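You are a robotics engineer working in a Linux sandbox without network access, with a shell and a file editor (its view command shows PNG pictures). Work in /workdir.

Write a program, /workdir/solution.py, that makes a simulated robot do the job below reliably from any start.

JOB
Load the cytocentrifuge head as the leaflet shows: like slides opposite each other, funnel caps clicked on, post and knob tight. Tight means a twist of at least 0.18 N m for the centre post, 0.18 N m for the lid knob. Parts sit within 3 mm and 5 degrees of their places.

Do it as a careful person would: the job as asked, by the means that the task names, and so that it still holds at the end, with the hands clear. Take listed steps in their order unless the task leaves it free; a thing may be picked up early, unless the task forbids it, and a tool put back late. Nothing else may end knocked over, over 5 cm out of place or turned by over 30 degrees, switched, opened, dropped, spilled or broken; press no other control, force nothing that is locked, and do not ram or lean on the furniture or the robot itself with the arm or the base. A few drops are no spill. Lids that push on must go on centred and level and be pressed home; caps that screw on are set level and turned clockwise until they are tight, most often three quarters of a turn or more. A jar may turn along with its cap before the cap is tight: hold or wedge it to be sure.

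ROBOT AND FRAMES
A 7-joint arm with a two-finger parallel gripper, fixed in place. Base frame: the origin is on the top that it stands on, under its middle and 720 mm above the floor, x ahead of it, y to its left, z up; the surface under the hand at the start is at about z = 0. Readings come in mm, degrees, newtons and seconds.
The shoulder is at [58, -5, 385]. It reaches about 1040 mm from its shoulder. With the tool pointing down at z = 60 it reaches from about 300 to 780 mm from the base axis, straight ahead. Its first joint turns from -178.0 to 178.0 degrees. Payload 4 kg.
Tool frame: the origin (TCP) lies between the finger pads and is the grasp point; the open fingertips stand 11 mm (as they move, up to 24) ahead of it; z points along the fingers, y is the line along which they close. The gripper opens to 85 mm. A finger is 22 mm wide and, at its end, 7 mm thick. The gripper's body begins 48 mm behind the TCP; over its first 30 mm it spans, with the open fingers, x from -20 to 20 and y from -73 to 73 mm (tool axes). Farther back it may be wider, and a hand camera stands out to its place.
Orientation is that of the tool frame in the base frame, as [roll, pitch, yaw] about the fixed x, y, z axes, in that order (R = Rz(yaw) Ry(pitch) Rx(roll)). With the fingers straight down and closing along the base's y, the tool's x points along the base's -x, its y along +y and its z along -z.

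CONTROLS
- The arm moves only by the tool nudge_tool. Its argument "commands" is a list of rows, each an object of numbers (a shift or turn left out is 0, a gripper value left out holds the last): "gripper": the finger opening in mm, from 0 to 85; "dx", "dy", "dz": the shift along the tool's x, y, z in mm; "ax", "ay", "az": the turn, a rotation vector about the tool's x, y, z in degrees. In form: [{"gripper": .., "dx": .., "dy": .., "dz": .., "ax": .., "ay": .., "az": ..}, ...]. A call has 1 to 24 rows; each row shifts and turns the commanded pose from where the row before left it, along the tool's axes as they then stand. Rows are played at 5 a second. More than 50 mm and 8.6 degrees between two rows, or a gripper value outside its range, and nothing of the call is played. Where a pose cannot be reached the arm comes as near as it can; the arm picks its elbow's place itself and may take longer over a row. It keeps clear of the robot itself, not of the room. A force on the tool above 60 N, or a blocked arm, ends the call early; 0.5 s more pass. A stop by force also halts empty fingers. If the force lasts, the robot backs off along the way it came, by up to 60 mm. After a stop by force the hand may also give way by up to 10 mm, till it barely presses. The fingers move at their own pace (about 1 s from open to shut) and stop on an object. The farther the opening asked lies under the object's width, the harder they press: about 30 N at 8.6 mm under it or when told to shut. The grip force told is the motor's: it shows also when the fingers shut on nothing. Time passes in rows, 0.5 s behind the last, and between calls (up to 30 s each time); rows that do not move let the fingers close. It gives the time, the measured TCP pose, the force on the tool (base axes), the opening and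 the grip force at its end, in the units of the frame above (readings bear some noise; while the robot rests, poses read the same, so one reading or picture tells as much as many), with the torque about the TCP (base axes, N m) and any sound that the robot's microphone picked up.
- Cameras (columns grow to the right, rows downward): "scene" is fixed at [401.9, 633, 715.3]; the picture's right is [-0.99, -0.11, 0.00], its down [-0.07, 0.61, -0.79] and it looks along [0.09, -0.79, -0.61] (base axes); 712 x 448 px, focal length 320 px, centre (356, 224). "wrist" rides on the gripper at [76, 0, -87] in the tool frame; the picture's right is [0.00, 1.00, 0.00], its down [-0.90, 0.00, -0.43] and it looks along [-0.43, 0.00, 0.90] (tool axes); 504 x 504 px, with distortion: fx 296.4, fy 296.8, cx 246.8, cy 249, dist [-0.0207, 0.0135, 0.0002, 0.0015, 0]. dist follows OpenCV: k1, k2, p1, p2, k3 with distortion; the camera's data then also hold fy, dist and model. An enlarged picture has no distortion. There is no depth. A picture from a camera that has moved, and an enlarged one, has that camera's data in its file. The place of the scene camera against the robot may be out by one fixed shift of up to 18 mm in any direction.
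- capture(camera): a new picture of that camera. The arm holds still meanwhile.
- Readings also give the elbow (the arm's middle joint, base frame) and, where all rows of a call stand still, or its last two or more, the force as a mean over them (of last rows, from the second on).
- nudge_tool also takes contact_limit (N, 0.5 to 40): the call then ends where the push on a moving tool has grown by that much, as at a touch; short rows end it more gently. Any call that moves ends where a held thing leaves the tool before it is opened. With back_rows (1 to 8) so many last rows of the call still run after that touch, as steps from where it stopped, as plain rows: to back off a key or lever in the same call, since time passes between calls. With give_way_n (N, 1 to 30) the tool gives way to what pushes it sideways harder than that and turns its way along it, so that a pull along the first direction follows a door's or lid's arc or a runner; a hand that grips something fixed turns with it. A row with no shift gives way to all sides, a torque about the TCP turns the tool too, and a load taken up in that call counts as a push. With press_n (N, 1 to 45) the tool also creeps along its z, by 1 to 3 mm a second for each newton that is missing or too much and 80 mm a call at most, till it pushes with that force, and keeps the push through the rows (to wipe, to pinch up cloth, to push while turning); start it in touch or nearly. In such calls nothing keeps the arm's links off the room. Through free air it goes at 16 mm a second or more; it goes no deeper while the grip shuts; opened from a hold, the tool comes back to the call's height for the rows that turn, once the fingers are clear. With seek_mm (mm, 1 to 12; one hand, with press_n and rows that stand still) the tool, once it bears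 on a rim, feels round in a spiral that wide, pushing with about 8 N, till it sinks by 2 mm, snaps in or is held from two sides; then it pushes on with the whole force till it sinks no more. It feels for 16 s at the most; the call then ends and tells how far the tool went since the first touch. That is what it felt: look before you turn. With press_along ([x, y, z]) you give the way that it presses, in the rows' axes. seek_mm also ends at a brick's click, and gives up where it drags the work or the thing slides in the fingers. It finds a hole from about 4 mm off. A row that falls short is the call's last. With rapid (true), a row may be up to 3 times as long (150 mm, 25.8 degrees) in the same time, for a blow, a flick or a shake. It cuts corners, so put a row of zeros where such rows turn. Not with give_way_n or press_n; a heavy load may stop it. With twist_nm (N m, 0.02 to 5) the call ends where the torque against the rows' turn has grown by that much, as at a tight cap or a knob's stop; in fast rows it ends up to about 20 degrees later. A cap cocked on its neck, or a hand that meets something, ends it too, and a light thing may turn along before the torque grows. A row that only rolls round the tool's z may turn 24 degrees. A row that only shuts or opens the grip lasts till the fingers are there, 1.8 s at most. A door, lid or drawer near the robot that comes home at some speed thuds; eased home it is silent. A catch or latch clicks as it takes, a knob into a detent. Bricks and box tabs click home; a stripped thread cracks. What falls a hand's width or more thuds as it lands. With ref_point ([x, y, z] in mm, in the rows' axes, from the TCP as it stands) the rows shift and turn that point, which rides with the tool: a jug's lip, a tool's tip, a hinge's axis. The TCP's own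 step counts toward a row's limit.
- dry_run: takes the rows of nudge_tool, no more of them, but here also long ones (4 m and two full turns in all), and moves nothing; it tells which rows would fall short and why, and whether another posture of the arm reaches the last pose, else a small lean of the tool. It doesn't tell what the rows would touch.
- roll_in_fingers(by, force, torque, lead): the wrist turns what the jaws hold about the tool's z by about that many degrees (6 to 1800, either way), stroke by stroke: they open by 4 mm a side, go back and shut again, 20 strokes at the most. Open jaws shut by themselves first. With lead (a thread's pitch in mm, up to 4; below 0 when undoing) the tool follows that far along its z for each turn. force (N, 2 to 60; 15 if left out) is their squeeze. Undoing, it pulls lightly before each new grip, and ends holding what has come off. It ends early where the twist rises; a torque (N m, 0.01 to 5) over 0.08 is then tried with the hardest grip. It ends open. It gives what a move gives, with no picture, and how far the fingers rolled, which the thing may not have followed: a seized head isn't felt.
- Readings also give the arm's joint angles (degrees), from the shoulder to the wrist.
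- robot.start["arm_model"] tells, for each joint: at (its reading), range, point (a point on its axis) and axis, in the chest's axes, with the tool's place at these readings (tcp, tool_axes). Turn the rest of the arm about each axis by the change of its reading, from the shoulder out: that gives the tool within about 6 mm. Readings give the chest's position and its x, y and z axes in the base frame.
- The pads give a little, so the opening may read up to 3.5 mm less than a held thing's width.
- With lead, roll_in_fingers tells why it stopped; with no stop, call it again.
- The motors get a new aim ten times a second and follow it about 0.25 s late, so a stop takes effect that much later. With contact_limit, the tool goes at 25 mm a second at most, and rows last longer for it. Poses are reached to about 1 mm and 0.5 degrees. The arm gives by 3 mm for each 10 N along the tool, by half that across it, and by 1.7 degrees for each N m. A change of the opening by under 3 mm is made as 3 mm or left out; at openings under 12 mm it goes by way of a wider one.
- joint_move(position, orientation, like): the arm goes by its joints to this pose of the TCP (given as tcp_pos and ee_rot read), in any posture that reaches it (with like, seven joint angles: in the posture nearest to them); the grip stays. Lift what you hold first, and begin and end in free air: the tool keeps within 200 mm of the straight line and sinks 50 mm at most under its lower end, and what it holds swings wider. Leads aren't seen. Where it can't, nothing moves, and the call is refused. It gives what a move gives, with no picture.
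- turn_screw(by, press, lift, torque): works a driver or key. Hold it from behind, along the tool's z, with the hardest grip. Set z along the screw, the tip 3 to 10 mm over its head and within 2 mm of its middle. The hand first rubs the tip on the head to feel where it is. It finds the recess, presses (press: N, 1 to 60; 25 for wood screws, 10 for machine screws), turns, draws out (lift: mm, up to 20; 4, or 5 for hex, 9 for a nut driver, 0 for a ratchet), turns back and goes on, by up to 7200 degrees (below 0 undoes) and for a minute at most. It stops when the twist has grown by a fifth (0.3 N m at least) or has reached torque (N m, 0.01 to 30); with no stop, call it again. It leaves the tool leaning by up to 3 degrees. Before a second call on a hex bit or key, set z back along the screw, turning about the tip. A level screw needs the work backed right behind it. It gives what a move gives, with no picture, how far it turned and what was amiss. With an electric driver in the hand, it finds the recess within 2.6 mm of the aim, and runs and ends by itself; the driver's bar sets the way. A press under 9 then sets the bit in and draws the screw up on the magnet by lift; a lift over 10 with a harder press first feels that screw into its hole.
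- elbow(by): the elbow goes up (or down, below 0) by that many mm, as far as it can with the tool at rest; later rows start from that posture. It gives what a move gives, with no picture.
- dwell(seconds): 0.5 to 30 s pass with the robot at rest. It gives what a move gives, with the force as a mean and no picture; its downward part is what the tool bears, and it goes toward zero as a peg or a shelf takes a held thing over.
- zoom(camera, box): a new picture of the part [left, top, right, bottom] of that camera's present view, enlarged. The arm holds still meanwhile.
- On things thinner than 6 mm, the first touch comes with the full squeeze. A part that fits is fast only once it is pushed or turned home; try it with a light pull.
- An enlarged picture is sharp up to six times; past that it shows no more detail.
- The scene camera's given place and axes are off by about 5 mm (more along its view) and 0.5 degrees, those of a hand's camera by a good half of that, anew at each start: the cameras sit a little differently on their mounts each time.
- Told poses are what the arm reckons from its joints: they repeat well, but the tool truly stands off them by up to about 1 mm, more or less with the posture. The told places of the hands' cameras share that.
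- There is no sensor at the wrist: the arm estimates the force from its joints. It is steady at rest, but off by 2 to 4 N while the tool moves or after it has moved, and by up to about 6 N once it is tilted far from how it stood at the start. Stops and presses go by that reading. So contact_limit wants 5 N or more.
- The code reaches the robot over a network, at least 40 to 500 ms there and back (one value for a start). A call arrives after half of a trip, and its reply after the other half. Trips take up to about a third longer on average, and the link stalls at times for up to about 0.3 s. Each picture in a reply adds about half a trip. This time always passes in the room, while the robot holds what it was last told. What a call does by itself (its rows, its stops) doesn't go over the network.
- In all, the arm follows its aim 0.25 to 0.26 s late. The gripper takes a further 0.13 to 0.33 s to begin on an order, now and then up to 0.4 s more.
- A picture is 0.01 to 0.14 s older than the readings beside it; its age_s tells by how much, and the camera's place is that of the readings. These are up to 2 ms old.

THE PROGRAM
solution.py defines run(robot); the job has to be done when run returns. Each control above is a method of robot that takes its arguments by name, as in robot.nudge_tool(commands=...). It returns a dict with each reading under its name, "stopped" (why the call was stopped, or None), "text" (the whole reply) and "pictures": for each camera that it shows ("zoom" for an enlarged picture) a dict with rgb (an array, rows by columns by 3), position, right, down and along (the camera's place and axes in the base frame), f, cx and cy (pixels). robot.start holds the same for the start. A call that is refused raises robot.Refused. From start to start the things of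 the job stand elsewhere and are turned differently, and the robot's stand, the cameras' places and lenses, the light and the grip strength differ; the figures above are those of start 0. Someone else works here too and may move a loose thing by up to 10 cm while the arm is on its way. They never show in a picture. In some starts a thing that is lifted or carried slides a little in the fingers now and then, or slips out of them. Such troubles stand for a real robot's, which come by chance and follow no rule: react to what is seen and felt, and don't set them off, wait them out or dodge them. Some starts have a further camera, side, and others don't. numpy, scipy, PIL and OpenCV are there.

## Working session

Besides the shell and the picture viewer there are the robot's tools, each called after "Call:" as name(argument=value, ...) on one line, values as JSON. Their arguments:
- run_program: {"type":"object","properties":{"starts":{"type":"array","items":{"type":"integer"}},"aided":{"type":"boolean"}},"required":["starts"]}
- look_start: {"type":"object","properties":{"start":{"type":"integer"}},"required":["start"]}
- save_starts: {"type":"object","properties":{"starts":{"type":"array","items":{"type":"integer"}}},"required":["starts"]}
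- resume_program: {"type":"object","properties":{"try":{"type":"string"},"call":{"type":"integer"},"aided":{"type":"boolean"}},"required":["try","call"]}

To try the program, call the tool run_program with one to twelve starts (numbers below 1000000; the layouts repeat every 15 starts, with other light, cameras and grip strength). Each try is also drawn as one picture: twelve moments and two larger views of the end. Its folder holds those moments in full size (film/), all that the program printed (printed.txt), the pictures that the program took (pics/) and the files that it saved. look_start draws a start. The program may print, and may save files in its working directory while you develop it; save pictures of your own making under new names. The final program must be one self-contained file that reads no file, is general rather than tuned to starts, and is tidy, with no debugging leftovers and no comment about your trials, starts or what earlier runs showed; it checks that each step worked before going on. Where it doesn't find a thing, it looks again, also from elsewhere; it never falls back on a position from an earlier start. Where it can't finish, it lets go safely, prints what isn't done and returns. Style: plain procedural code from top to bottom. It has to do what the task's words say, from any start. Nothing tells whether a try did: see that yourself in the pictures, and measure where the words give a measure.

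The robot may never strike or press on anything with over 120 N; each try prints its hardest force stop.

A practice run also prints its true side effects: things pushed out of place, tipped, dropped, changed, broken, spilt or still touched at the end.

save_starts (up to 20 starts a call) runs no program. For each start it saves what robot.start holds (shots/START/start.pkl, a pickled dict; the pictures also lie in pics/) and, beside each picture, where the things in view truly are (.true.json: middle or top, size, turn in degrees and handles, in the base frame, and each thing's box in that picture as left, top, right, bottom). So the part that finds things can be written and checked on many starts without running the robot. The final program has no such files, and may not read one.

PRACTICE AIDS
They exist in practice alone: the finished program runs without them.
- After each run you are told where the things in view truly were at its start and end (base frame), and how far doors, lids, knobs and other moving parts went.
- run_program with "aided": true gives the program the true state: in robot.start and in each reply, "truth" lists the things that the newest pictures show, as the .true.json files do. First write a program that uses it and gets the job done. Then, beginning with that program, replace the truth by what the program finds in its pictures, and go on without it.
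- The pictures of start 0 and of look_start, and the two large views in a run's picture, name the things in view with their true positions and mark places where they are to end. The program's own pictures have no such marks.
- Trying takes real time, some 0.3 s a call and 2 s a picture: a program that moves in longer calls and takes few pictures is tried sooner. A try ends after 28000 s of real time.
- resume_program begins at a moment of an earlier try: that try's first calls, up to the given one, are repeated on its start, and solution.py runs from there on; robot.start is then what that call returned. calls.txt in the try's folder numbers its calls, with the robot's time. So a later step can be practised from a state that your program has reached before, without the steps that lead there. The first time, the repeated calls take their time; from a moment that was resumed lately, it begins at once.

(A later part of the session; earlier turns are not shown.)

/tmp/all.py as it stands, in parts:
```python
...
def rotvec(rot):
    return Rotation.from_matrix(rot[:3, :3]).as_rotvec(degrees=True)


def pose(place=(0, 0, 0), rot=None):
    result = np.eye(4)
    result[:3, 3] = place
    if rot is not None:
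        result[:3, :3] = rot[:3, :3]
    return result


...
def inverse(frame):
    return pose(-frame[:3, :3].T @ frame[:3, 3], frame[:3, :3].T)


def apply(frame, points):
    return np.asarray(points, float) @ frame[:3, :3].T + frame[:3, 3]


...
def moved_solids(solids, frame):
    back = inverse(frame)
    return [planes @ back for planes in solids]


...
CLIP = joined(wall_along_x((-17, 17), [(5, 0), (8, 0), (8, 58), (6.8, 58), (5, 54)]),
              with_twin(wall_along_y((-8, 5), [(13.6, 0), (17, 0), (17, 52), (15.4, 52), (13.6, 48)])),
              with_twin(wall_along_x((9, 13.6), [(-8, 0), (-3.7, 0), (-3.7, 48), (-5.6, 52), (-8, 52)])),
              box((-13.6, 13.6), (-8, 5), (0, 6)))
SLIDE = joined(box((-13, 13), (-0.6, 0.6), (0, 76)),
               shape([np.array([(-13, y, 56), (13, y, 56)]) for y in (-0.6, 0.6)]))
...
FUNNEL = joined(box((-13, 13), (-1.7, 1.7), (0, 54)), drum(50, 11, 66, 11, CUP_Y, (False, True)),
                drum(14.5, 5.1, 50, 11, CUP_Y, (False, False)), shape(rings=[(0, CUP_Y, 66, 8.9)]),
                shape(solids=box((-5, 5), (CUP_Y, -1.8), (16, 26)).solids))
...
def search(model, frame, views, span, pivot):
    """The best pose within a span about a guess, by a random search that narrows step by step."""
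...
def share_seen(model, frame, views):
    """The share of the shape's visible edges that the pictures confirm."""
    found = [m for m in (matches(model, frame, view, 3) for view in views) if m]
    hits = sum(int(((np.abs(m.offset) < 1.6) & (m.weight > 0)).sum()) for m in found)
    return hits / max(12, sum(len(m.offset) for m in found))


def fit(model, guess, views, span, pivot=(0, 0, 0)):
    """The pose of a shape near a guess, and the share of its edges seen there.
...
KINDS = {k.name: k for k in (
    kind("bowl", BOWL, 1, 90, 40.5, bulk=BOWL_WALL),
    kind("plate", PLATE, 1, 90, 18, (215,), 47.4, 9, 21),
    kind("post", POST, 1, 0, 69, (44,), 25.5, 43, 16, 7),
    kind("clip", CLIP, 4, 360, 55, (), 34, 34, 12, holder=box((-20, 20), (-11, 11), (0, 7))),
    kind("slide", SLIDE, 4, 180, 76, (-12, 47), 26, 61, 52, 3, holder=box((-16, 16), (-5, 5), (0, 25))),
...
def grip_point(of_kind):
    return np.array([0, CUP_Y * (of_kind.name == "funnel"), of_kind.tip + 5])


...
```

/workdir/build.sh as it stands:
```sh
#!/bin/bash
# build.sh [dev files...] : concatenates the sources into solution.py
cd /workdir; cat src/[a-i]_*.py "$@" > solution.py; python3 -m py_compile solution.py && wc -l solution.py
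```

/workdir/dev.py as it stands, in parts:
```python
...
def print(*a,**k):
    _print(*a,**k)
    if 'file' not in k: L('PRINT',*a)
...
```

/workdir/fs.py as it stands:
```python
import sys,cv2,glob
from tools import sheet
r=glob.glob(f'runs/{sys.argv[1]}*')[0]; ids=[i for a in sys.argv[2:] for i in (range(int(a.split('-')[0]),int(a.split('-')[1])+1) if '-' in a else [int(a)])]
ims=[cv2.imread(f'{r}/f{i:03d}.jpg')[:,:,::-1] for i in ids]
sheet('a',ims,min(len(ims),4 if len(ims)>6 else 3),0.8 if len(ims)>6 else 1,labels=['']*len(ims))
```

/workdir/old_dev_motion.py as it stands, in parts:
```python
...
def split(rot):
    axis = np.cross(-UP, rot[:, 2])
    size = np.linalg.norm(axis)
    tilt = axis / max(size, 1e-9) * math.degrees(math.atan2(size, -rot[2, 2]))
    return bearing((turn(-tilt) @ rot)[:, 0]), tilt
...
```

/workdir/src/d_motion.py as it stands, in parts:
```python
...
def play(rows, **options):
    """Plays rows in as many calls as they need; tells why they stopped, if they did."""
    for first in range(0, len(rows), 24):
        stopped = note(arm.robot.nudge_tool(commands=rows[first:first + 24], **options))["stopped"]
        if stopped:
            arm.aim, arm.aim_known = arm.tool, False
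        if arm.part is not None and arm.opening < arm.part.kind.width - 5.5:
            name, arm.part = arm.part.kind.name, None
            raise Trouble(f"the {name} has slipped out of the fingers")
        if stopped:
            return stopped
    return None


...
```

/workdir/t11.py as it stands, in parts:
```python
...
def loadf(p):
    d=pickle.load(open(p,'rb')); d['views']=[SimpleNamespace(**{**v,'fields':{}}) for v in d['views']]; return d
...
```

View /workdir/v/a.png

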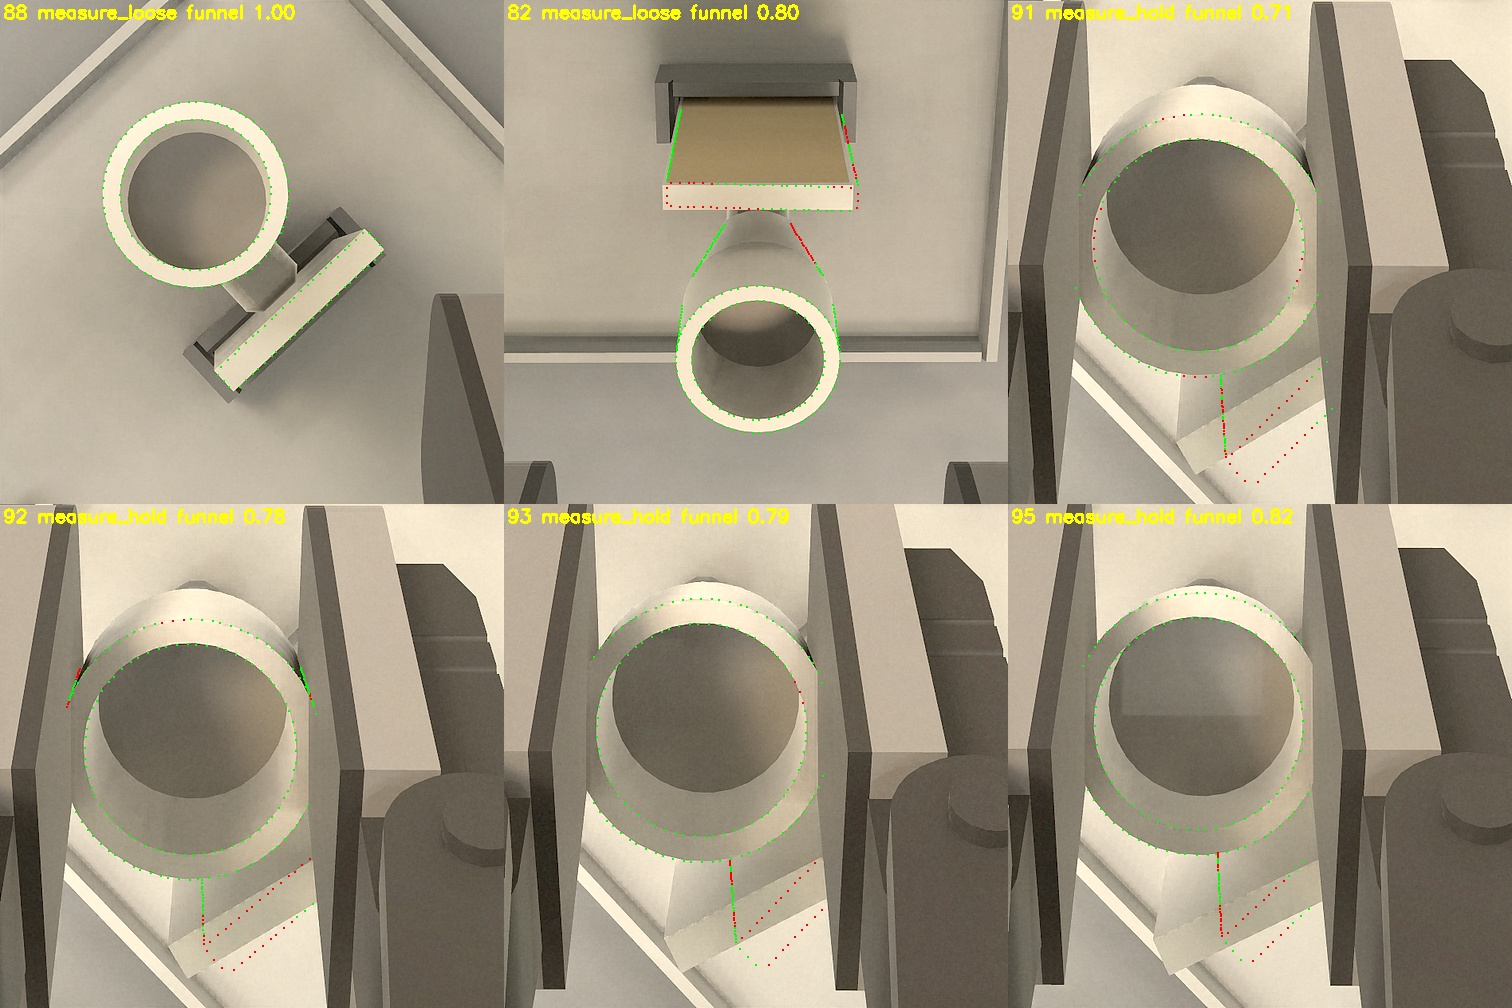

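```bash
cd /workdir && sh() { sed 's/nudge_tool//; s/{.contact_limit.: /{/; s/the force on the tool changed.*/TOUCH/; s/ J \[.*\]//' | cut -c1-170; }; for r in 16 29; do echo == $r; p=$(grep -n "PRINT" runs/021_start$r/log.txt | head -1 | cut -d: -f1); n=$(head -$p runs/021_start$r/log.txt | grep -n "TAKE funnel" | tail -1 | cut -d: -f1); sed -n "$n,$((p+22))p" runs/021_start$r/log.txt | sh | grep -v "^[0-9]*  [36]  t" | head -62; done
```

```text
== 16
325 TAKE funnel (-135, 36, 0)
326  5 {12} t802/1555 [ 931.5 -193.9   81.9] F [-1.3 -1.2  0.2] Tz 0.01 op 40.0 0.0 
328  4  t805/1562 [ 932.2 -194.6   96.2] F [-1.2 -1.   0.1] Tz -0.16 op 21.6 33.9 
329  4  t807/1565 [ 931.4 -194.5  117. ] F [ 0.  -0.2 -0.8] Tz -0.14 op 21.6 33.7 
330  19  t811/1575 [791.4 -38.  136.1] F [-0.5 -0.8  0.1] Tz 0.04 op 21.6 33.7 
331   FIT 107 measure_hold funnel 0.93 d [ 1.1 -0.1 -1.7] [-0.  -0.  -7.7] at [781.4 -49.9  56.9] y124.8 tilt0.3
333  20 {9} t816/1589 [792.1 -37.3  93.5] F [-0.7 -0.2  0.2] Tz 0.04 op 21.6 33.7 stopped in row 13: TOUCH
333   LOWERED funnel [-1.1 -2.2 10.2] [-0.3  0.1  0.1]
335  11  t821/1599 [789.6 -38.  137.2] F [-0.5 -1.5  0.2] Tz 0.19 op 21.6 34.0 
336   FIT 108 measure_hold funnel 0.86 d [-0.4 -0.   0.8] [0.  0.  1.9] at [781.5 -51.2  58.8] y134.6 tilt0.3
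338  20 {9} t826/1613 [793.8 -37.9  90.9] F [-1.  -0.4  1.4] Tz -0.05 op 21.6 33.9 stopped in row 15: TOUCH
338   LOWERED funnel [-2.9 -3.1  8.4] [-0.4  0.3  0.2]
340  11  t831/1624 [790.1 -37.4 136.7] F [-0.6 -0.9  0.3] Tz 0.02 op 21.6 33.6 
341   FIT 109 measure_hold funnel 0.86 d [ 0.1 -0.7 -0.9] [-0.  -0.  -1.7] at [782.4 -49.9  57.4] y130.8 tilt0.1
343  20 {9} t837/1638 [792.7 -37.4  91.2] F [-1.7  0.5  2.8] Tz 0.01 op 21.6 34.1 stopped in row 15: TOUCH
343   LOWERED funnel [-2.5 -3.1  7.9] [-0.2  0.6 -0.2]
344 PRINT the funnel cannot be set down
345  18  t843/1652 [ 930.2 -193.6  137. ] F [-1.8 -2.7  0.7] Tz 0.18 op 21.6 33.8 
346   FIT 110 measure_hold funnel 0.62 d [-1.3  0.2 -1.2] [0.  0.  3.3] at [ 925.5 -207.6   56.4] y142.9 tilt0.3
346   FIT 111 measure_hold funnel 0.90 d [9.4 7.7 3.9] [ 7.  -7.4 -3.7] at [ 912.4 -206.4   61.5] y135.4 tilt10.0
347  4  t845/1657 [ 928.1 -193.7   98.4] F [-1.5 -1.9  0.9] Tz 0.26 op 21.6 33.7 
349  20 {9} t850/1669 [ 928.9 -195.3   90.3] F [-1.7 -1.7  2.1] Tz 0.16 op 21.1 33.7 stopped in row 15: TOUCH
349   LOWERED funnel [-1.6 -0.7  8.8] [-0.3  0.3  0. ]
351  11  t855/1679 [ 927.6 -194.5  135.4] F [-1.8 -0.6  0.5] Tz -0.04 op 21.1 33.7 
352   FIT 112 measure_hold funnel 0.77 d [-0.5 -1.1 -0.3] [0.  0.  0.7] at [ 924.6 -207.2   57.7] y139.9 tilt0.3
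352   FIT 113 measure_hold funnel 0.85 d [2.9 2.3 1.9] [ 2.9 -2.1 -2. ] at [ 919.8 -207.4   59.9] y137.2 tilt3.9
355  20 {9} t862/1697 [ 927.7 -195.9   89.2] F [-1.1 -2.1  1. ] Tz 0.11 op 21.1 33.8 stopped in row 16: TOUCH
355   LOWERED funnel [-1.4 -0.   7.5] [ 0.   0.2 -0.1]
357  11  t867/1708 [ 925.9 -195.7  136. ] F [-1.2 -0.6  1.6] Tz 0.00 op 21.1 33.9 
358   FIT 114 measure_hold funnel 0.70 d [-1.3 -0.2 -1.2] [0.  0.  3.4] at [ 924.2 -208.7   57. ] y143.0 tilt0.3
358   FIT 115 measure_hold funnel 0.82 d [2.1 5.9 2.7] [ 5.4 -0.2 -4.7] at [ 917.6 -211.2   60.9] y134.8 tilt5.4
360  20 {9} t873/1725 [ 926.2 -195.7   78.6] F [-2.7 -0.1  5.8] Tz 0.11 op 21.1 33.6 
360   LOWERED funnel [-0.2  0.7 -4.4] [-0.2 -0.3  0.2]
== 29
218 TAKE funnel (90, -12, 0)
219  5 {12} t568/1124 [ 811.6 -124.5   82.2] F [-0.1 -0.6 -0.6] Tz -0.30 op 40.0 0.0 
221  4  t571/1129 [ 811.9 -124.5   95.7] F [ 1.3  0.4 -1.1] Tz -0.17 op 21.8 33.7 
222  4  t573/1132 [ 811.5 -125.   117. ] F [ 0.4  0.1 -0.2] Tz -0.21 op 21.8 33.8 
223  20  t578/1140 [557.  -89.3 243.1] F [-1.2  0.6  0.2] Tz -0.08 op 21.8 33.8 
224   FIT 74 head_stands_still plate 0.86 d [ 0.5 -0.2 -0.3] [0. 0. 0.] at [524.1 -50.5  11.7] y42.1 tilt0.0
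225  7  t580/1146 [556.  -88.6 187.9] F [-1.9 -1.1 -0.8] Tz -0.13 op 21.8 33.7 
226   FIT 75 measure_hold funnel 0.90 d [ 0.6 -1.6 -1.2] [-0.  -0.   1.3] at [ 568.2 -101.   108.6] y-136.7 tilt0.2
226   FIT 76 insert clip 0.97 d [-0.3 -0.4  0. ] [0.  0.  0.1] at [ 571.1 -102.6   18. ] y-137.9 tilt0.0
228  24 {9} t584/1160 [557.5 -87.2 143.1] F [-2.6  1.5  0. ] Tz -0.06 op 21.8 33.8 stopped in row 10: TOUCH
228   LOWERED funnel [-0.7 -2.  39.7] [-0.3  0.2  0.4]
230  7  t588/1171 [558.  -88.4 244.6] F [-2.5 -0.2 -1.2] Tz -0.08 op 21.8 34.2 
231   FIT 77 head_stands_still plate 0.85 d [ 0.7 -0.1 -0.5] [0. 0. 0.] at [524.2 -50.3  11.5] y42.1 tilt0.0
232  7  t591/1177 [558.8 -89.  189.1] F [-2.2 -0.8 -2. ] Tz -0.29 op 21.8 33.9 
233   FIT 78 measure_hold funnel 0.50 d [0.4 4.  8.7] [ 0.   0.  -0.5] at [ 572.7 -105.3  118.5] y-138.6 tilt0.2
233   FIT 79 measure_hold funnel 0.96 d [ 0.5 10.8  5.3] [12.1 -0.3 -1.1] at [ 577.2 -110.5  115.1] y-139.2 tilt12.2
233   FIT 80 insert clip 0.77 d [-0.3  1.5  0. ] [0. 0. 0.] at [ 572.3 -103.5   18. ] y-137.9 tilt0.0
234  4  t593/1183 [562.3 -93.9 152.4] F [-2.3 -1.5 -0.5] Tz -0.10 op 21.8 33.4 
237  24 {9} t598/1199 [562.2 -92.3 144.5] F [-3.6  1.  -0.7] Tz -0.07 op 21.8 33.4 stopped in row 10: TOUCH
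237   LOWERED funnel [-0.1 -2.3 42. ] [-0.6 -0.2  0.1]
239  7  t602/1209 [562.4 -93.7 243.4] F [-2.5  0.  -1.1] Tz 0.06 op 21.8 34.1 
240   FIT 81 head_stands_still plate 0.85 d [ 0.7 -0.1 -0.5] [ 0.  0. -0.] at [524.2 -50.3  11.5] y42.0 tilt0.0
241  7  t605/1216 [562.6 -93.2 188.7] F [-3.3 -1.2 -0.5] Tz -0.18 op 21.8 34.0 
242   FIT 82 measure_hold funnel 0.62 d [0.5 4.2 5.9] [ 0.  -0.  -2.4] at [ 574.1 -105.4  116.4] y-140.4 tilt0.6
242   FIT 83 measure_hold funnel 0.98 d [ 0.6 11.9  5.8] [10.9 -0.1  0. ] at [ 579.2 -111.1  116.3] y-137.9 tilt11.3
242   FIT 84 insert clip 0.64 d [-0.1  3.4  0. ] [ 0.   0.  -0.4] at [ 574.6 -106.    18. ] y-138.3 tilt0.0
243  4  t607/1221 [567.2 -97.7 150. ] F [-3.  -0.8 -0.1] Tz -0.33 op 21.8 33.6 
244  24 {9} t610/1229 [567.1 -97.6 132.4] F [-2.   0.  -0.6] Tz -0.18 op 21.8 34.2 stopped in row 12: TOUCH
244   LOWERED funnel [ 0.2 -0.1 32.6] [-0.1 -0.1  0.1]
245  7  t612/1236 [567.6 -97.2 185.7] F [-1.5 -1.2 -1.2] Tz -0.24 op 21.8 33.7 
246  7  t614/1240 [566.7 -97.7 241.2] F [-3.3 -0.2 -0.3] Tz -0.20 op 21.8 33.6 
247   FIT 85 head_stands_still plate 0.81 d [ 0.7 -0.2 -0.3] [ 0.   0.  -0.1] at [524.2 -50.4  11.7] y42.0 tilt0.0
248  7  t617/1246 [566.1 -97.5 185.8] F [-3.1  1.1 -0.5] Tz -0.07 op 21.8 34.5 
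249   FIT 86 measure_hold funnel 1.00 d [ 0.2 -0.4 -0.1] [-0.   0.   0.3] at [ 572.3 -104.8  109.9] y-137.9 tilt0.1
249   FIT 87 insert clip 0.41 d [ 0.8 -0.1  0. ] [0. 0. 0.] at [ 573.9 -106.4   18. ] y-138.3 tilt0.0
250  7  t619/1252 [567.6 -97.2 241.1] F [-0.8 -1.2  0. ] Tz -0.22 op 21.8 34.0 
251   FIT 88 head_stands_still plate 0.79 d [ 0.6 -0.  -0.6] [ 0.   0.  -0.1] at [524.1 -50.3  11.4] y42.0 tilt0.0
252  7  t622/1257 [567.6 -98.3 186.3] F [-3.5 -1.   0.1] Tz -0.27 op 21.8 33.7 
253   FIT 89 measure_hold funnel 1.00 d [-0.1 -0.2 -0.1] [ 0.  0. -0.] at [ 573.7 -105.3  110.3] y-138.5 tilt0.1
253   FIT 90 insert clip 0.45 d [ 0.5 -0.6  0. ] [ 0.   0.  -0.1] at [ 573.8 -105.9   18. ] y-138.4 tilt0.0
253 PRINT the funnel does not go into its seat
254  20  t627/1268 [ 805.1 -132.4  133.9] F [-1.7 -1.3  1.2] Tz -0.27 op 21.8 33.6 
255   FIT 91 measure_hold funnel 0.93 d [ 0.  -0.7 -0.4] [0.  0.  0.2] at [ 798.8 -137.9   57.5] y134.2 tilt0.2
257  20 {9} t634/1284 [ 806.7 -132.2   79.2] F [-2.6  0.8  9. ] Tz -0.16 op 21.8 34.0 
257   LOWERED funnel [-0.6 -2.1 -1.3] [-0.3 -0.2  0.1]
259  4  t637/1290 [ 781.7 -154.8  118.6] F [0.5 0.1 1. ] Tz -0.14 op 30.7 0.1 
260  24  t642/1297 [ 635.2 -330.   335.4] F [1.5 0.1 0.6] Tz -0.24 op 30.7 0.0 
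261  5  t644/1299 [ 620.6 -348.9  335.7] F [1.4 0.8 0.6] Tz -0.17 op 30.7 0.0 
264  13  t648/1306 [720.4  -0.8 335.1] F [1.7 0.2 0.6] Tz -0.17 op 30.7 0.0 
267  13  t652/1312 [620.5 349.6 335.1] F [ 0.8 -0.5 -0.4] Tz -0.10 op 30.7 0.1 
270  11  t655/1318 [348.2 319.8 335.2] F [-0.9  0.   1.3] Tz -0.08 op 30.7 0.2 
273  12  t658/1324 [490.6  -0.9 334.9] F [-0.8 -0.9 -1. ] Tz -0.18 op 30.7 0.0 
276  12  t662/1330 [ 347.7 -319.7  334.7] F [-0.6 -1.3  0.2] Tz -0.07 op 30.7 0.1 
279  8  t664/1335 [ 294.3 -233.   335.3] F [-0.9  0.2 -2.8] Tz -0.18 op 30.7 0.0 
282  11  t668/1340 [389.2  28.9 334.6] F [-1.5 -0.6 -2.3] Tz -0.16 op 30.7 0.0 
285  11  t671/1345 [248.9 270.5 335.5] F [ 0.8  0.8 -3. ] Tz -0.13 op 30.7 0.0 
287 SURVEY 0
288  18  t679/1359 [ 658.7 -170.   339.1] F [ 0.5  0.2 -1. ] Tz -0.13 op 30.7 0.1 
289   FIT 92 measure_loose cap 1.00 d [-0.6 -1.1  0. ] [0. 0. 0.] at [ 651.6 -167.9    4. ] y-6.0 tilt0.0
290  8  t687/1374 [ 701.8 -297.2  338.2] F [ 0.4  0.5 -1.7] Tz -0.10 op 30.7 0.1 
291   FIT 93 measure_loose lid 0.81 d [ 0.6 -0.6  0. ] [0. 0. 0.] at [ 727.6 -309.7    4. ] y6.0 tilt0.0
```

```bash
cd /workdir && python3 fs.py 021_start29 75 76 79 80 84 87
```

```text
(no output)
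```

View /workdir/v/a.png

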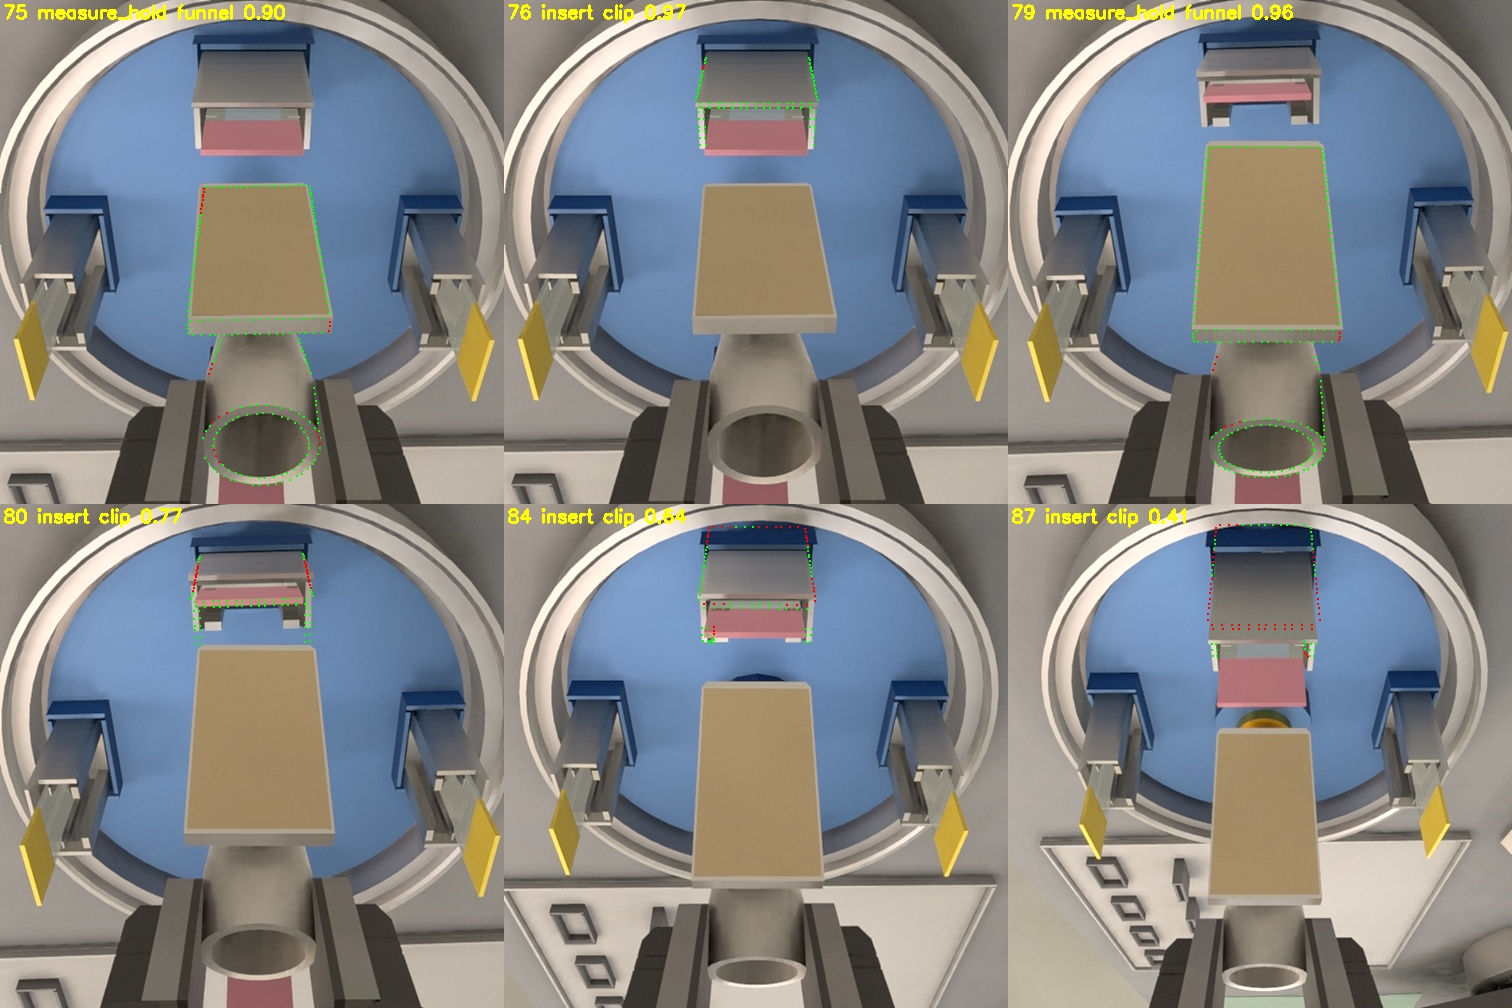

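```bash
cd /workdir && cat t11.py | head -30; cat src/c_vision.py
```

```text
import pickle,sys
from solution import *
np.set_printoptions(precision=2,suppress=True,linewidth=200)
def loadf(p):
    d=pickle.load(open(p,'rb')); d['views']=[SimpleNamespace(**{**v,'fields':{}}) for v in d['views']]; return d
if __name__=='__main__':
  d=loadf('runs/015_start0/f078.pkl'); m=KINDS[d['name']].model; v=d['views']
  print(d['guess'],d['span'],d['pivot'],len(outline(m,d['guess'],v[0])),len(outline(m,d['guess'],v[0],12,2)))
  s=search(m,d['guess'],v,d['span'],np.array(d['pivot'],float)); e=inverse(d['guess'])@s; print(e[:3,3],rotvec(e),share_seen(m,s,v),share_seen(m,d['guess'],v))
  f,sh=fit(m,d['guess'],v,d['span'],d['pivot']); e=inverse(d['guess'])@f; print(e[:3,3],rotvec(e),sh)
# ---------------------------------------------------------------- matching a shape to pictures
# A view holds a picture without distortion, its camera's pose (x right, y down, z along) and the
# solids that stand in its way.

def project(view, points):
    local = (points - view.camera[:3, 3]) @ view.camera[:3, :3]
    return local[..., :2] / np.maximum(local[..., 2:], 1.0) * view.focal + view.centre


def unproject(view, pixels, z):
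    """Where the rays through these pixels meet the level z."""
    flat = (np.asarray(pixels, float) - view.centre) / view.focal
    rays = np.concatenate([flat, np.ones_like(flat[..., :1])], -1) @ view.camera[:3, :3].T
    return view.camera[:3, 3] + rays * ((z - view.camera[2, 3]) / np.minimum(rays[..., 2:], -1e-3))


def inside(view, pixels, margin=0):
    height, width = view.image.shape[:2]
    return ((pixels >= margin) & (pixels <= np.array([width, height]) - 1 - margin)).all(-1)


def hidden(points, eye, solids):
    result = np.zeros(points.shape[:-1], bool)
    for planes in solids:
        start = points @ planes[:, :3].T + planes[:, 3] + 0.06
        slope = (eye - points) @ planes[:, :3].T
        crossing = -start / np.where(np.abs(slope) < 1e-9, 1e-9, slope)
        enter = np.where(slope <= -1e-9, crossing, 0).max(-1).clip(0)
        leave = np.where(slope > -1e-9, crossing, 1).min(-1).clip(None, 1)
        result |= enter < leave
    return result


def outline(model, frame, view, length=22, samples=8):
    """The shape's edges that a view shows, in pieces of about that many pixels: (piece, sample, xyz)."""
    eye = apply(inverse(frame), view.camera[:3, 3])
    step = length * np.linalg.norm(eye - 30 * UP) / view.focal
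    lines = list(model.lines)
    for x, y, z0, r0, z1, r1 in model.drums:
        to_eye = eye - (x, y, z0)
        cosine = (r0 + (r1 - r0) / (z1 - z0) * to_eye[2]) / max(np.linalg.norm(to_eye[:2]), 1e-6)
        for side in (-1, 1) if abs(cosine) < 0.9 else ():
            out = heading(bearing(to_eye) + side * math.degrees(math.acos(cosine)))
            lines.append(np.array([(x, y, z0) + r0 * out, (x, y, z1) + r1 * out]))
    pieces = [np.zeros((0, samples, 3))]
    for a, b in lines:
        count = max(1, round(np.linalg.norm(b - a) / step))
        share = (np.arange(count * samples) + 1.5) / (count * samples + 2)
        pieces.append((a + share[:, None] * (b - a)).reshape(count, samples, 3))
    straight = np.concatenate(pieces)
    touching = sum((straight @ planes[:, :3].T + planes[:, 3]).max(-1).mean(-1) < 0.02 for planes in model.solids)
    pieces = [straight[np.broadcast_to(touching < 2, len(straight))]]
    for x, y, z, radius in model.rings:
        count = max(6, round(2 * math.pi * radius / step))
        angle = np.arange(count * samples) * 2 * math.pi / (count * samples)
        ring = np.stack([x + radius * np.cos(angle), y + radius * np.sin(angle), np.full_like(angle, z)], -1)
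        pieces.append(ring.reshape(count, samples, 3))
    pieces = np.concatenate(pieces)
    pixels = project(view, apply(frame, pieces))
    keep = inside(view, pixels, 3).all(1) & (np.linalg.norm(pixels[:, -1] - pixels[:, 0], axis=-1) > length / 5)
    pieces = pieces[keep]
    solids = model.solids + moved_solids(view.solids, inverse(frame))
    return pieces[~hidden(pieces[:, [0, samples // 2, -1]], eye, solids).any(1)]


def edge_field(view, blur):
    """Edge directions as the cosine and sine of twice the angle, near 1 in size on any clear edge."""
    if not view.fields:
        smooth = cv2.GaussianBlur(view.image.astype(np.float32), (0, 0), 1.1)
        gx, gy = cv2.Sobel(smooth, -1, 1, 0), cv2.Sobel(smooth, -1, 0, 1)
        energy = (gx * gx + gy * gy).sum(-1)
        field = np.dstack([(gx * gx - gy * gy).sum(-1), (2 * gx * gy).sum(-1)])
        view.fields[0] = (field / (energy + 6 * np.median(energy[::2, ::2]) + 1e-3)[..., None]).astype(np.float16)
    if blur not in view.fields:
        view.fields[blur] = cv2.GaussianBlur(view.fields[0].astype(np.float32), (0, 0), blur).astype(np.float16)
    return view.fields[blur]


def agreement(view, pieces, rots, places, blur):
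    """For each trial pose: how well the picture's edges run along the pieces."""
    if len(pieces) == 0:
        return np.zeros(len(rots))
    height, width = view.image.shape[:2]
    axes = view.camera[:3, :3].T
    to_camera = np.dstack([axes @ rots, (places - view.camera[:3, 3]) @ axes.T]).astype(np.float32)
    ends = np.vstack([np.concatenate([pieces[:, 0], pieces[:, -1]]).T, np.ones(2 * len(pieces))]).astype(np.float32)
    x, y, z = (to_camera[:, axis] @ ends for axis in range(3))
    scale = np.float32(view.focal) / np.maximum(z, 1)
    (u0, u1), (v0, v1) = np.hsplit(x * scale, 2), np.hsplit(y * scale, 2)
    column = ((u0 + u1) / 2 + float(view.centre[0])).round().astype(int)
    row = ((v0 + v1) / 2 + float(view.centre[1])).round().astype(int)
    seen = (column >= 0) & (column < width) & (row >= 0) & (row < height)
    field = edge_field(view, blur).reshape(-1, 2).take((row * width + column) * seen, axis=0).astype(np.float32)
    du, dv = u1 - u0, v1 - v0
    value = (field[..., 0] * (dv * dv - du * du) - field[..., 1] * 2 * du * dv) / (du * du + dv * dv + 1e-9)
    return (value * seen).sum(1)


def varied(frame, changes, pivot):
    """Rotations and places of a pose after changes (shift, turn about a pivot), all in its own axes."""
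    rots = frame[:3, :3] @ turn(changes[:, 3:])
    return rots, apply(frame, changes[:, :3] + pivot) - rots @ pivot


def changed(frame, change, pivot):
    rots, places = varied(frame, np.array([change]), pivot)
    return pose(places[0], rots[0])


def search(model, frame, views, span, pivot):
    """The best pose within a span about a guess, by a random search that narrows step by step."""
    random = np.random.default_rng(0)
    outlines = [outline(model, frame, view, 12, 2) for view in views]
    outlines = [pieces[random.permutation(len(pieces))[:170]] for pieces in outlines]
    changes = random.uniform(-1, 1, (3000, 6)) * span
    changes[:500] *= 0.3
    for blur, spread, count in ((4, 0.12, 50), (2.5, 0.06, 25), (1.5, 0.03, 10), (1, 0.015, 4), (1, 0, 1)):
        rots, places = varied(frame, changes, pivot)
        score = sum(agreement(view, pieces, rots, places, blur) for view, pieces in zip(views, outlines))
        best = changes[np.argsort(-score)[:count]]
        changes = np.vstack([best, best[np.arange(1000) % count] + random.normal(0, spread, (1000, 6)) * span])
        changes = changes.clip(-1.3 * span, 1.3 * span)
    return changed(frame, best[0], pivot)


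def find_edges(view, points, window):
    """For each piece: its normal, its middle, the offset of the edge found near it, and a weight."""
    pixels = project(view, points)
    along = pixels[:, -1] - pixels[:, 0]
    normal = along[:, ::-1] * (1, -1) / np.linalg.norm(along, axis=1, keepdims=True)
    offsets = np.arange(-window - 4, window + 5)
    grid = (pixels[:, :, None] + normal[:, None, None] * offsets[:, None]).astype(np.float32)
    strips = cv2.remap(view.image.astype(np.float32), grid.reshape(len(points), -1, 2), None, cv2.INTER_LINEAR,
                       borderMode=cv2.BORDER_REPLICATE).reshape(len(points), -1, len(offsets), 3)
    slope = np.linalg.norm(gaussian_filter1d(strips.mean(1), 1.0, axis=1, order=1), axis=-1)
    before, here, after = slope[:, 3:-5], slope[:, 4:-4], slope[:, 5:-3]
    floor = np.percentile(slope, 25) * 2.5 + 0.15
    strength = np.where((here > before) & (here >= after) & (here > floor), here / (here + 2 * floor), 0)
    pick = (strength * np.exp(-(offsets[4:-4] / window) ** 2)).argmax(1)
    rows = np.arange(len(points))
    a, b, c = before[rows, pick], here[rows, pick], after[rows, pick]
    offset = offsets[4:-4][pick] + (0.5 * (a - c) / np.minimum(a - 2 * b + c, -1e-6)).clip(-0.5, 0.5)
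    return normal, pixels.mean(1), offset, strength[rows, pick]


def matches(model, frame, view, window):
    pieces = outline(model, frame, view)
    if len(pieces) == 0:
        return None
    normal, middle, offset, weight = find_edges(view, apply(frame, pieces), window)
    return SimpleNamespace(view=view, points=pieces.mean(1), normal=normal, offset=offset, weight=weight,
                           goal=project(view, apply(frame, pieces.mean(1))) + normal * offset[:, None])


def misses(match, frame, view):
    return ((project(view, apply(frame, match.points)) - match.goal) * match.normal).sum(1) * match.weight


def share_seen(model, frame, views):
    """The share of the shape's visible edges that the pictures confirm."""
    found = [m for m in (matches(model, frame, view, 3) for view in views) if m]
    hits = sum(int(((np.abs(m.offset) < 1.6) & (m.weight > 0)).sum()) for m in found)
    return hits / max(12, sum(len(m.offset) for m in found))


def fit(model, guess, views, span, pivot=(0, 0, 0)):
    """The pose of a shape near a guess, and the share of its edges seen there.

    The span gives how far the guess may be off: along and about the shape's own x, y and z."""
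    span, pivot = np.array(span, float), np.array(pivot, float)
    frame = search(model, guess, views, span, pivot)
    back = inverse(guess) @ frame
    change = np.concatenate([apply(back, pivot) - pivot, rotvec(back)])
    free = span > 0

    def frame_at(values):
        change[free] = values
        return changed(guess, change, pivot)

    def residuals(values):
        trial = frame_at(values)
        return np.concatenate([misses(m, trial, m.view) for m in found] + [values / span[free]])

    for window in (5, 3, 3):
        found = [m for m in (matches(model, frame, view, window) for view in views) if m]
        start = change[free].copy()
        bounds = (start - 0.35 * span[free], start + 0.35 * span[free])
        frame = frame_at(least_squares(residuals, start, bounds=bounds, loss="soft_l1", f_scale=0.4).x)
    return frame, share_seen(model, frame, views)


def mount_error_from(sights, frame):
    """How the camera truly sits, and the pose of one upright thing, from its matches in several views."""
    def unpack(values):
        return pose(values[:3], turn(values[3:6])), frame @ upright(values[6:9], values[9])

    def residuals(values):
        error, trial = unpack(values)
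        for match in sights:
            match.view.camera = match.view.told @ error
        return np.concatenate([misses(m, trial, m.view) for m in sights] + [values / (3, 3, 3, 0.4, 0.4, 0.4, 50, 50, 0.1, 50)])

    return unpack(least_squares(residuals, np.zeros(10), loss="soft_l1", f_scale=1.5).x)
```

```bash
cd /workdir && ./build.sh >/dev/null && cat > t18.py <<'EOF'
from t11 import *
import glob,re
np.set_printoptions(precision=1,suppress=True,linewidth=200,floatmode='fixed',sign=' ')
def strip(v,d,keep_hand=True):
    return v
for r in sys.argv[1:]:
  r=glob.glob(f'runs/{r}')
  for run in sorted(r):
    L=open(run+'/log.txt').read().split('\n')
    for i,l in enumerate(L):
        m=re.search(r'FIT (\d+) insert clip',l)
        if m and 'measure_hold funnel' in L[i-1]:
            n=int(m[1]); c=loadf(f'{run}/f{n:03d}.pkl'); h=loadf(f'{run}/f{n-1:03d}.pkl')
            low=next(x for x in L[i:] if 'LOWERED' in x).split('funnel')[-1][:18]
            hv=h['views']; cv_=c['views']
            ft,st=fit(FUNNEL,h['frame'],hv,(2,2,3,4,4,4),grip_point(KINDS['funnel'])); e=inverse(h['frame'])@ft
            ct,sc=fit(CLIP,c['frame'],cv_,(1,1,0,3,2,2),(0,0,6)); ec=inverse(c['frame'])@ct
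            bare=[SimpleNamespace(**{**vars(cv_[0]),'solids':moved_solids(CLIP.solids,c['frame'])+moved_solids(FUNNEL.solids,h['frame'])})]
            s0=c['frame']@pose((0,4,6)); sf,ss=fit(SLIDE,s0,bare,(1,3,0,9,0,0),(0,0,0)); top=apply(inverse(c['frame'])@sf,(0,0,76))
            print(run[-7:],n,'fun %.2f>%.2f foot'%(share_seen(FUNNEL,h['frame'],hv),st),e[:3,3],rotvec(e),'| clip %.2f top'%sc,(apply(ec,(0,0,52)))[:2],'| slide %.2f top y %.1f'%(ss,top[1]),'|',low,flush=True)
EOF
python3 t18.py '021_start*' | cut -c1-175
```

```text
start15 67 fun 0.95>0.94 foot [ 0.2 -0.3 -0.0] [-0.3 -0.2  0.3] | clip 0.97 top [-0.0 -0.0] | slide 0.95 top y 3.8 |  [-0.4  0.6 -0.7] 
start15 74 fun 0.89>0.96 foot [ 0.3  0.2  0.5] [-0.1 -0.3  0.3] | clip 1.00 top [-0.0 -0.0] | slide 1.00 top y 11.0 |  [ 0.7 -0.2 -1.2] 
start15 86 fun 0.93>0.93 foot [-0.0  0.0  0.1] [-0.0  0.1 -0.2] | clip 0.92 top [-0.0 -0.0] | slide 1.00 top y 3.4 |  [ 0.2 -2.  -1.9] 
start16 83 fun 0.81>0.92 foot [-0.1 -0.4 -0.7] [ 1.0  0.5 -0.7] | clip 1.00 top [-0.0 -0.0] | slide 1.00 top y 4.0 |  [-0.3 -0.  -1.3] 
start16 91 fun 0.86>0.82 foot [-0.5  0.5  0.5] [ 0.1  0.7 -0.5] | clip 0.95 top [ 0.0 -0.0] | slide 0.90 top y 2.6 |  [ 0.5  0.  -1.1] 
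start16 102 fun 0.89>0.93 foot [ 0.0  0.3 -0.0] [ 0.4  0.0 -0.0] | clip 0.95 top [-0.0  0.0] | slide 0.80 top y 2.6 |  [-0.2 -1.1 -2.2] 
start17 81 fun 0.97>0.96 foot [ 0.2 -0.4 -0.2] [-0.2 -0.2  0.4] | clip 0.97 top [ 0.0  0.0] | slide 1.00 top y 3.6 |  [-1.   0.3 -0.5] 
start17 88 fun 0.91>0.87 foot [-0.6 -0.1 -0.0] [-0.1  0.7 -0.5] | clip 1.00 top [ 0.0 -0.0] | slide 0.33 top y 9.6 |  [ 0.2  0.8 -0.7] 
start17 99 fun 0.91>0.94 foot [ 0.2 -0.1  0.1] [-0.1 -0.3  0.5] | clip 0.95 top [ 0.0 -0.0] | slide 0.67 top y 9.3 |  [-0.3 -1.3 -1.3] 
start17 110 fun 0.86>0.92 foot [-0.3 -0.6 -0.3] [-0.4  0.3 -0.4] | clip 1.00 top [ 0.0  0.0] | slide 1.00 top y 3.5 |  [ 0.2 -0.2 -0.8] 
start18 107 fun 0.97>0.97 foot [-0.0 -0.2 -0.1] [-0.2  0.1 -0.1] | clip 1.00 top [ 0.0  0.0] | slide 1.00 top y 3.8 |  [-0.3  0.3  0.7] 
start18 114 fun 0.96>0.96 foot [-0.0  0.0  0.1] [-0.1 -0.0  0.1] | clip 0.98 top [ 0.0  0.0] | slide 0.95 top y 3.7 |  [-0.4  0.1  0. ] 
start18 125 fun 0.96>0.91 foot [ 0.5 -0.3 -0.1] [-0.2 -0.6  0.7] | clip 0.95 top [ 0.0  0.0] | slide 1.00 top y 3.7 |  [ 0.4 -0.8  0.8] 
start18 136 fun 0.92>0.98 foot [-0.1  0.1  0.1] [ 0.0  0.3 -0.5] | clip 0.89 top [ 0.0  0.0] | slide 0.90 top y 2.4 |  [-0.4 -1.  -0.4] 
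start21 85 fun 0.93>0.93 foot [ 0.0  0.0 -0.2] [ 0.3 -0.1  0.1] | clip 1.00 top [-0.0  0.0] | slide 0.95 top y 4.6 |  [-0.2 -0.6  0.5] 
start21 92 fun 0.93>0.92 foot [ 0.4  0.4  0.5] [ 0.0 -0.3 -0.1] | clip 1.00 top [ 0.0 -0.0] | slide 0.95 top y 4.0 |  [ 0.2 -0.3 -0.1] 
start21 103 fun 0.93>0.91 foot [ 0.1  0.1 -0.1] [ 0.2 -0.1  0.0] | clip 1.00 top [ 0.0 -0.0] | slide 1.00 top y 11.2 |  [-0.8 -0.4 -0.2] 
start21 115 fun 0.84>0.85 foot [-0.2 -0.0  0.1] [-0.1  0.3 -0.3] | clip 1.00 top [-0.0 -0.0] | slide 0.95 top y 3.8 |  [ 0.1 -0.9 -0.4] 
start22 82 fun 0.85>0.91 foot [ 0.3 -1.4  0.0] [-1.6 -0.4 -0.0] | clip 0.97 top [ 0.0 -0.0] | slide 0.90 top y 3.8 |  [0.6 0.1 0. ] [-0
start22 93 fun 0.86>0.94 foot [ 0.3 -0.9 -0.1] [-0.9 -0.5  0.7] | clip 1.00 top [ 0.0 -0.0] | slide 0.90 top y 2.6 |  [ 0.6  0.7 -1.1] 
start22 104 fun 0.95>0.94 foot [ 0.1 -0.1 -0.0] [-0.1 -0.1  0.1] | clip 0.97 top [ 0.0 -0.0] | slide 1.00 top y 11.4 |  [ 0.2 -0.3 -1.4] 
start22 115 fun 0.91>0.89 foot [ 0.1  0.1  0.4] [-0.2 -0.1 -0.1] | clip 0.97 top [-0.0 -0.0] | slide 1.00 top y 3.7 |  [ 0.4 -1.9 -1.6] 
start25 80 fun 0.90>0.96 foot [-0.3  0.2 -0.0] [ 0.3  0.4 -0.6] | clip 1.00 top [ 0.0  0.0] | slide 1.00 top y 3.8 |  [-0.2  0.4 -0.5] 
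start25 87 fun 0.86>0.83 foot [-0.4  0.6  0.9] [-0.1  0.3  0.1] | clip 0.94 top [ 0.0 -0.0] | slide 1.00 top y 3.8 |  [-0.4  0.2 -0.5] 
start25 98 fun 0.97>0.96 foot [-0.0  0.2 -0.1] [ 0.3  0.0 -0.1] | clip 0.97 top [-0.0 -0.0] | slide 0.75 top y 9.4 |  [ 0.2 -1.1 -1.9] 
start25 109 fun 0.80>0.89 foot [-0.7  0.1  0.3] [-0.1  0.6 -0.2] | clip 0.91 top [ 0.0  0.0] | slide 0.95 top y 2.4 |  [ 0.5 -1.4 -1.6] 
start26 122 fun 0.88>0.95 foot [ 0.1 -0.8 -0.1] [-0.9 -0.1 -0.2] | clip 1.00 top [ 0.0  0.0] | slide 0.95 top y 2.5 |  [-0.  -0.5 -0.2] 
start26 133 fun 0.91>0.95 foot [-0.6  0.0  0.1] [-0.1  0.8 -0.7] | clip 0.97 top [ 0.0  0.0] | slide 1.00 top y 3.5 |  [ 0.3 -0.4 -0.4] 
start26 149 fun 0.92>0.95 foot [-0.2  0.0  0.0] [-0.0  0.3 -0.6] | clip 0.87 top [ 0.0 -0.0] | slide 0.95 top y 3.4 |  [-0.2 -0.6 -0.9] 
start26 160 fun 0.96>0.99 foot [ 0.2  0.3  0.4] [-0.0 -0.0 -0.2] | clip 1.00 top [ 0.0  0.3] | slide 0.95 top y 3.5 |  [ 0.9 -1.2 -1.1] 
start27 83 fun 0.96>0.96 foot [-0.2 -0.0 -0.1] [ 0.1  0.4 -0.6] | clip 0.97 top [-0.0  0.0] | slide 1.00 top y 3.6 |  [ 0.  -1.1 -0.8] 
start27 90 fun 0.87>0.92 foot [-0.9  0.4 -0.0] [ 0.5  1.2 -1.1] | clip 0.94 top [-0.0  0.0] | slide 1.00 top y 3.6 |  [-0.1 -0.5 -0.6] 
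start27 103 fun 0.88>0.92 foot [-0.5  0.2 -0.1] [ 0.3  0.5 -0.0] | clip 1.00 top [ 0.0 -0.0] | slide 0.83 top y 9.9 |  [-0.8 -1.7 -1.2] 
start27 114 fun 0.89>0.89 foot [-0.7  0.5  0.0] [ 0.6  0.9 -1.0] | clip 0.97 top [-0.0 -0.0] | slide 1.00 top y 4.9 |  [ 0.5 -1.9 -0.6] 
start29 76 fun 0.90>0.96 foot [-0.6  1.1  0.7] [ 0.6  1.1 -1.2] | clip 1.00 top [ 0.0  0.0] | slide 1.00 top y 3.6 |  [-0.7 -2.  39.7] 
start29 80 fun 0.96>0.96 foot [ 0.2  1.9  0.8] [ 1.0  0.3 -1.3] | clip 0.77 top [-0.0  0.0] | slide 1.00 top y 15.6 |  [-0.1 -2.3 42. ] 
start29 84 fun 0.98>0.98 foot [-0.0  0.0  0.0] [-0.0  0.1 -0.1] | clip 0.78 top [ 0.1  2.4] | slide 1.00 top y 10.9 |  [ 0.2 -0.1 32.6] 
start29 87 fun 1.00>1.00 foot [-0.1 -0.0  0.0] [-0.2  0.2 -0.2] | clip 0.88 top [-0.1 -4.2] | slide 0.94 top y -1.3 |  [-0.6 -2.1 -1.3] 
start29 90 fun 1.00>1.00 foot [-0.1 -0.0  0.0] [-0.1  0.1 -0.2] | clip 0.97 top [-0.1 -3.9] | slide 0.80 top y -2.2 |  [-0.6 -2.1 -1.3] 
start29 102 fun 0.92>0.95 foot [-0.4  0.3  0.1] [ 0.2  0.4 -0.2] | clip 1.00 top [ 0.0  0.1] | slide 1.00 top y 3.1 |  [ 0.5  0.2 -0.1] 
start29 109 fun 0.93>0.94 foot [ 0.1 -0.2 -0.0] [-0.3 -0.1  0.3] | clip 0.80 top [-0.0 -1.3] | slide 0.89 top y 0.2 |  [-0.3 -0.4 28.8] 
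start29 112 fun 0.98>0.99 foot [ 0.1  0.1 -0.2] [ 0.2 -0.1  0.2] | clip 0.92 top [ 0.1 -1.4] | slide 0.89 top y 0.4 |  [-0.3 -0.4 28.8] 
start29 177 fun 0.93>0.97 foot [-0.5  0.0  0.0] [-0.0  0.7 -0.8] | clip 0.60 top [ 0.1  0.0] | slide 1.00 top y 16.2 |  [-0.4  0.8 48.1] 
start29 180 fun 0.96>0.99 foot [-0.2  1.2  0.4] [ 1.0  0.1  0.3] | clip 0.93 top [ 0.0  0.0] | slide 0.94 top y 4.5 |  [-0.3 -0.3 -0. ] 
start29 191 fun 1.00>0.99 foot [-0.1  0.0 -0.1] [ 0.1  0.1 -0.3] | clip 1.00 top [ 0.0 -0.0] | slide 0.89 top y 3.9 |  [-1.6 -0.6 -0.5] 
```

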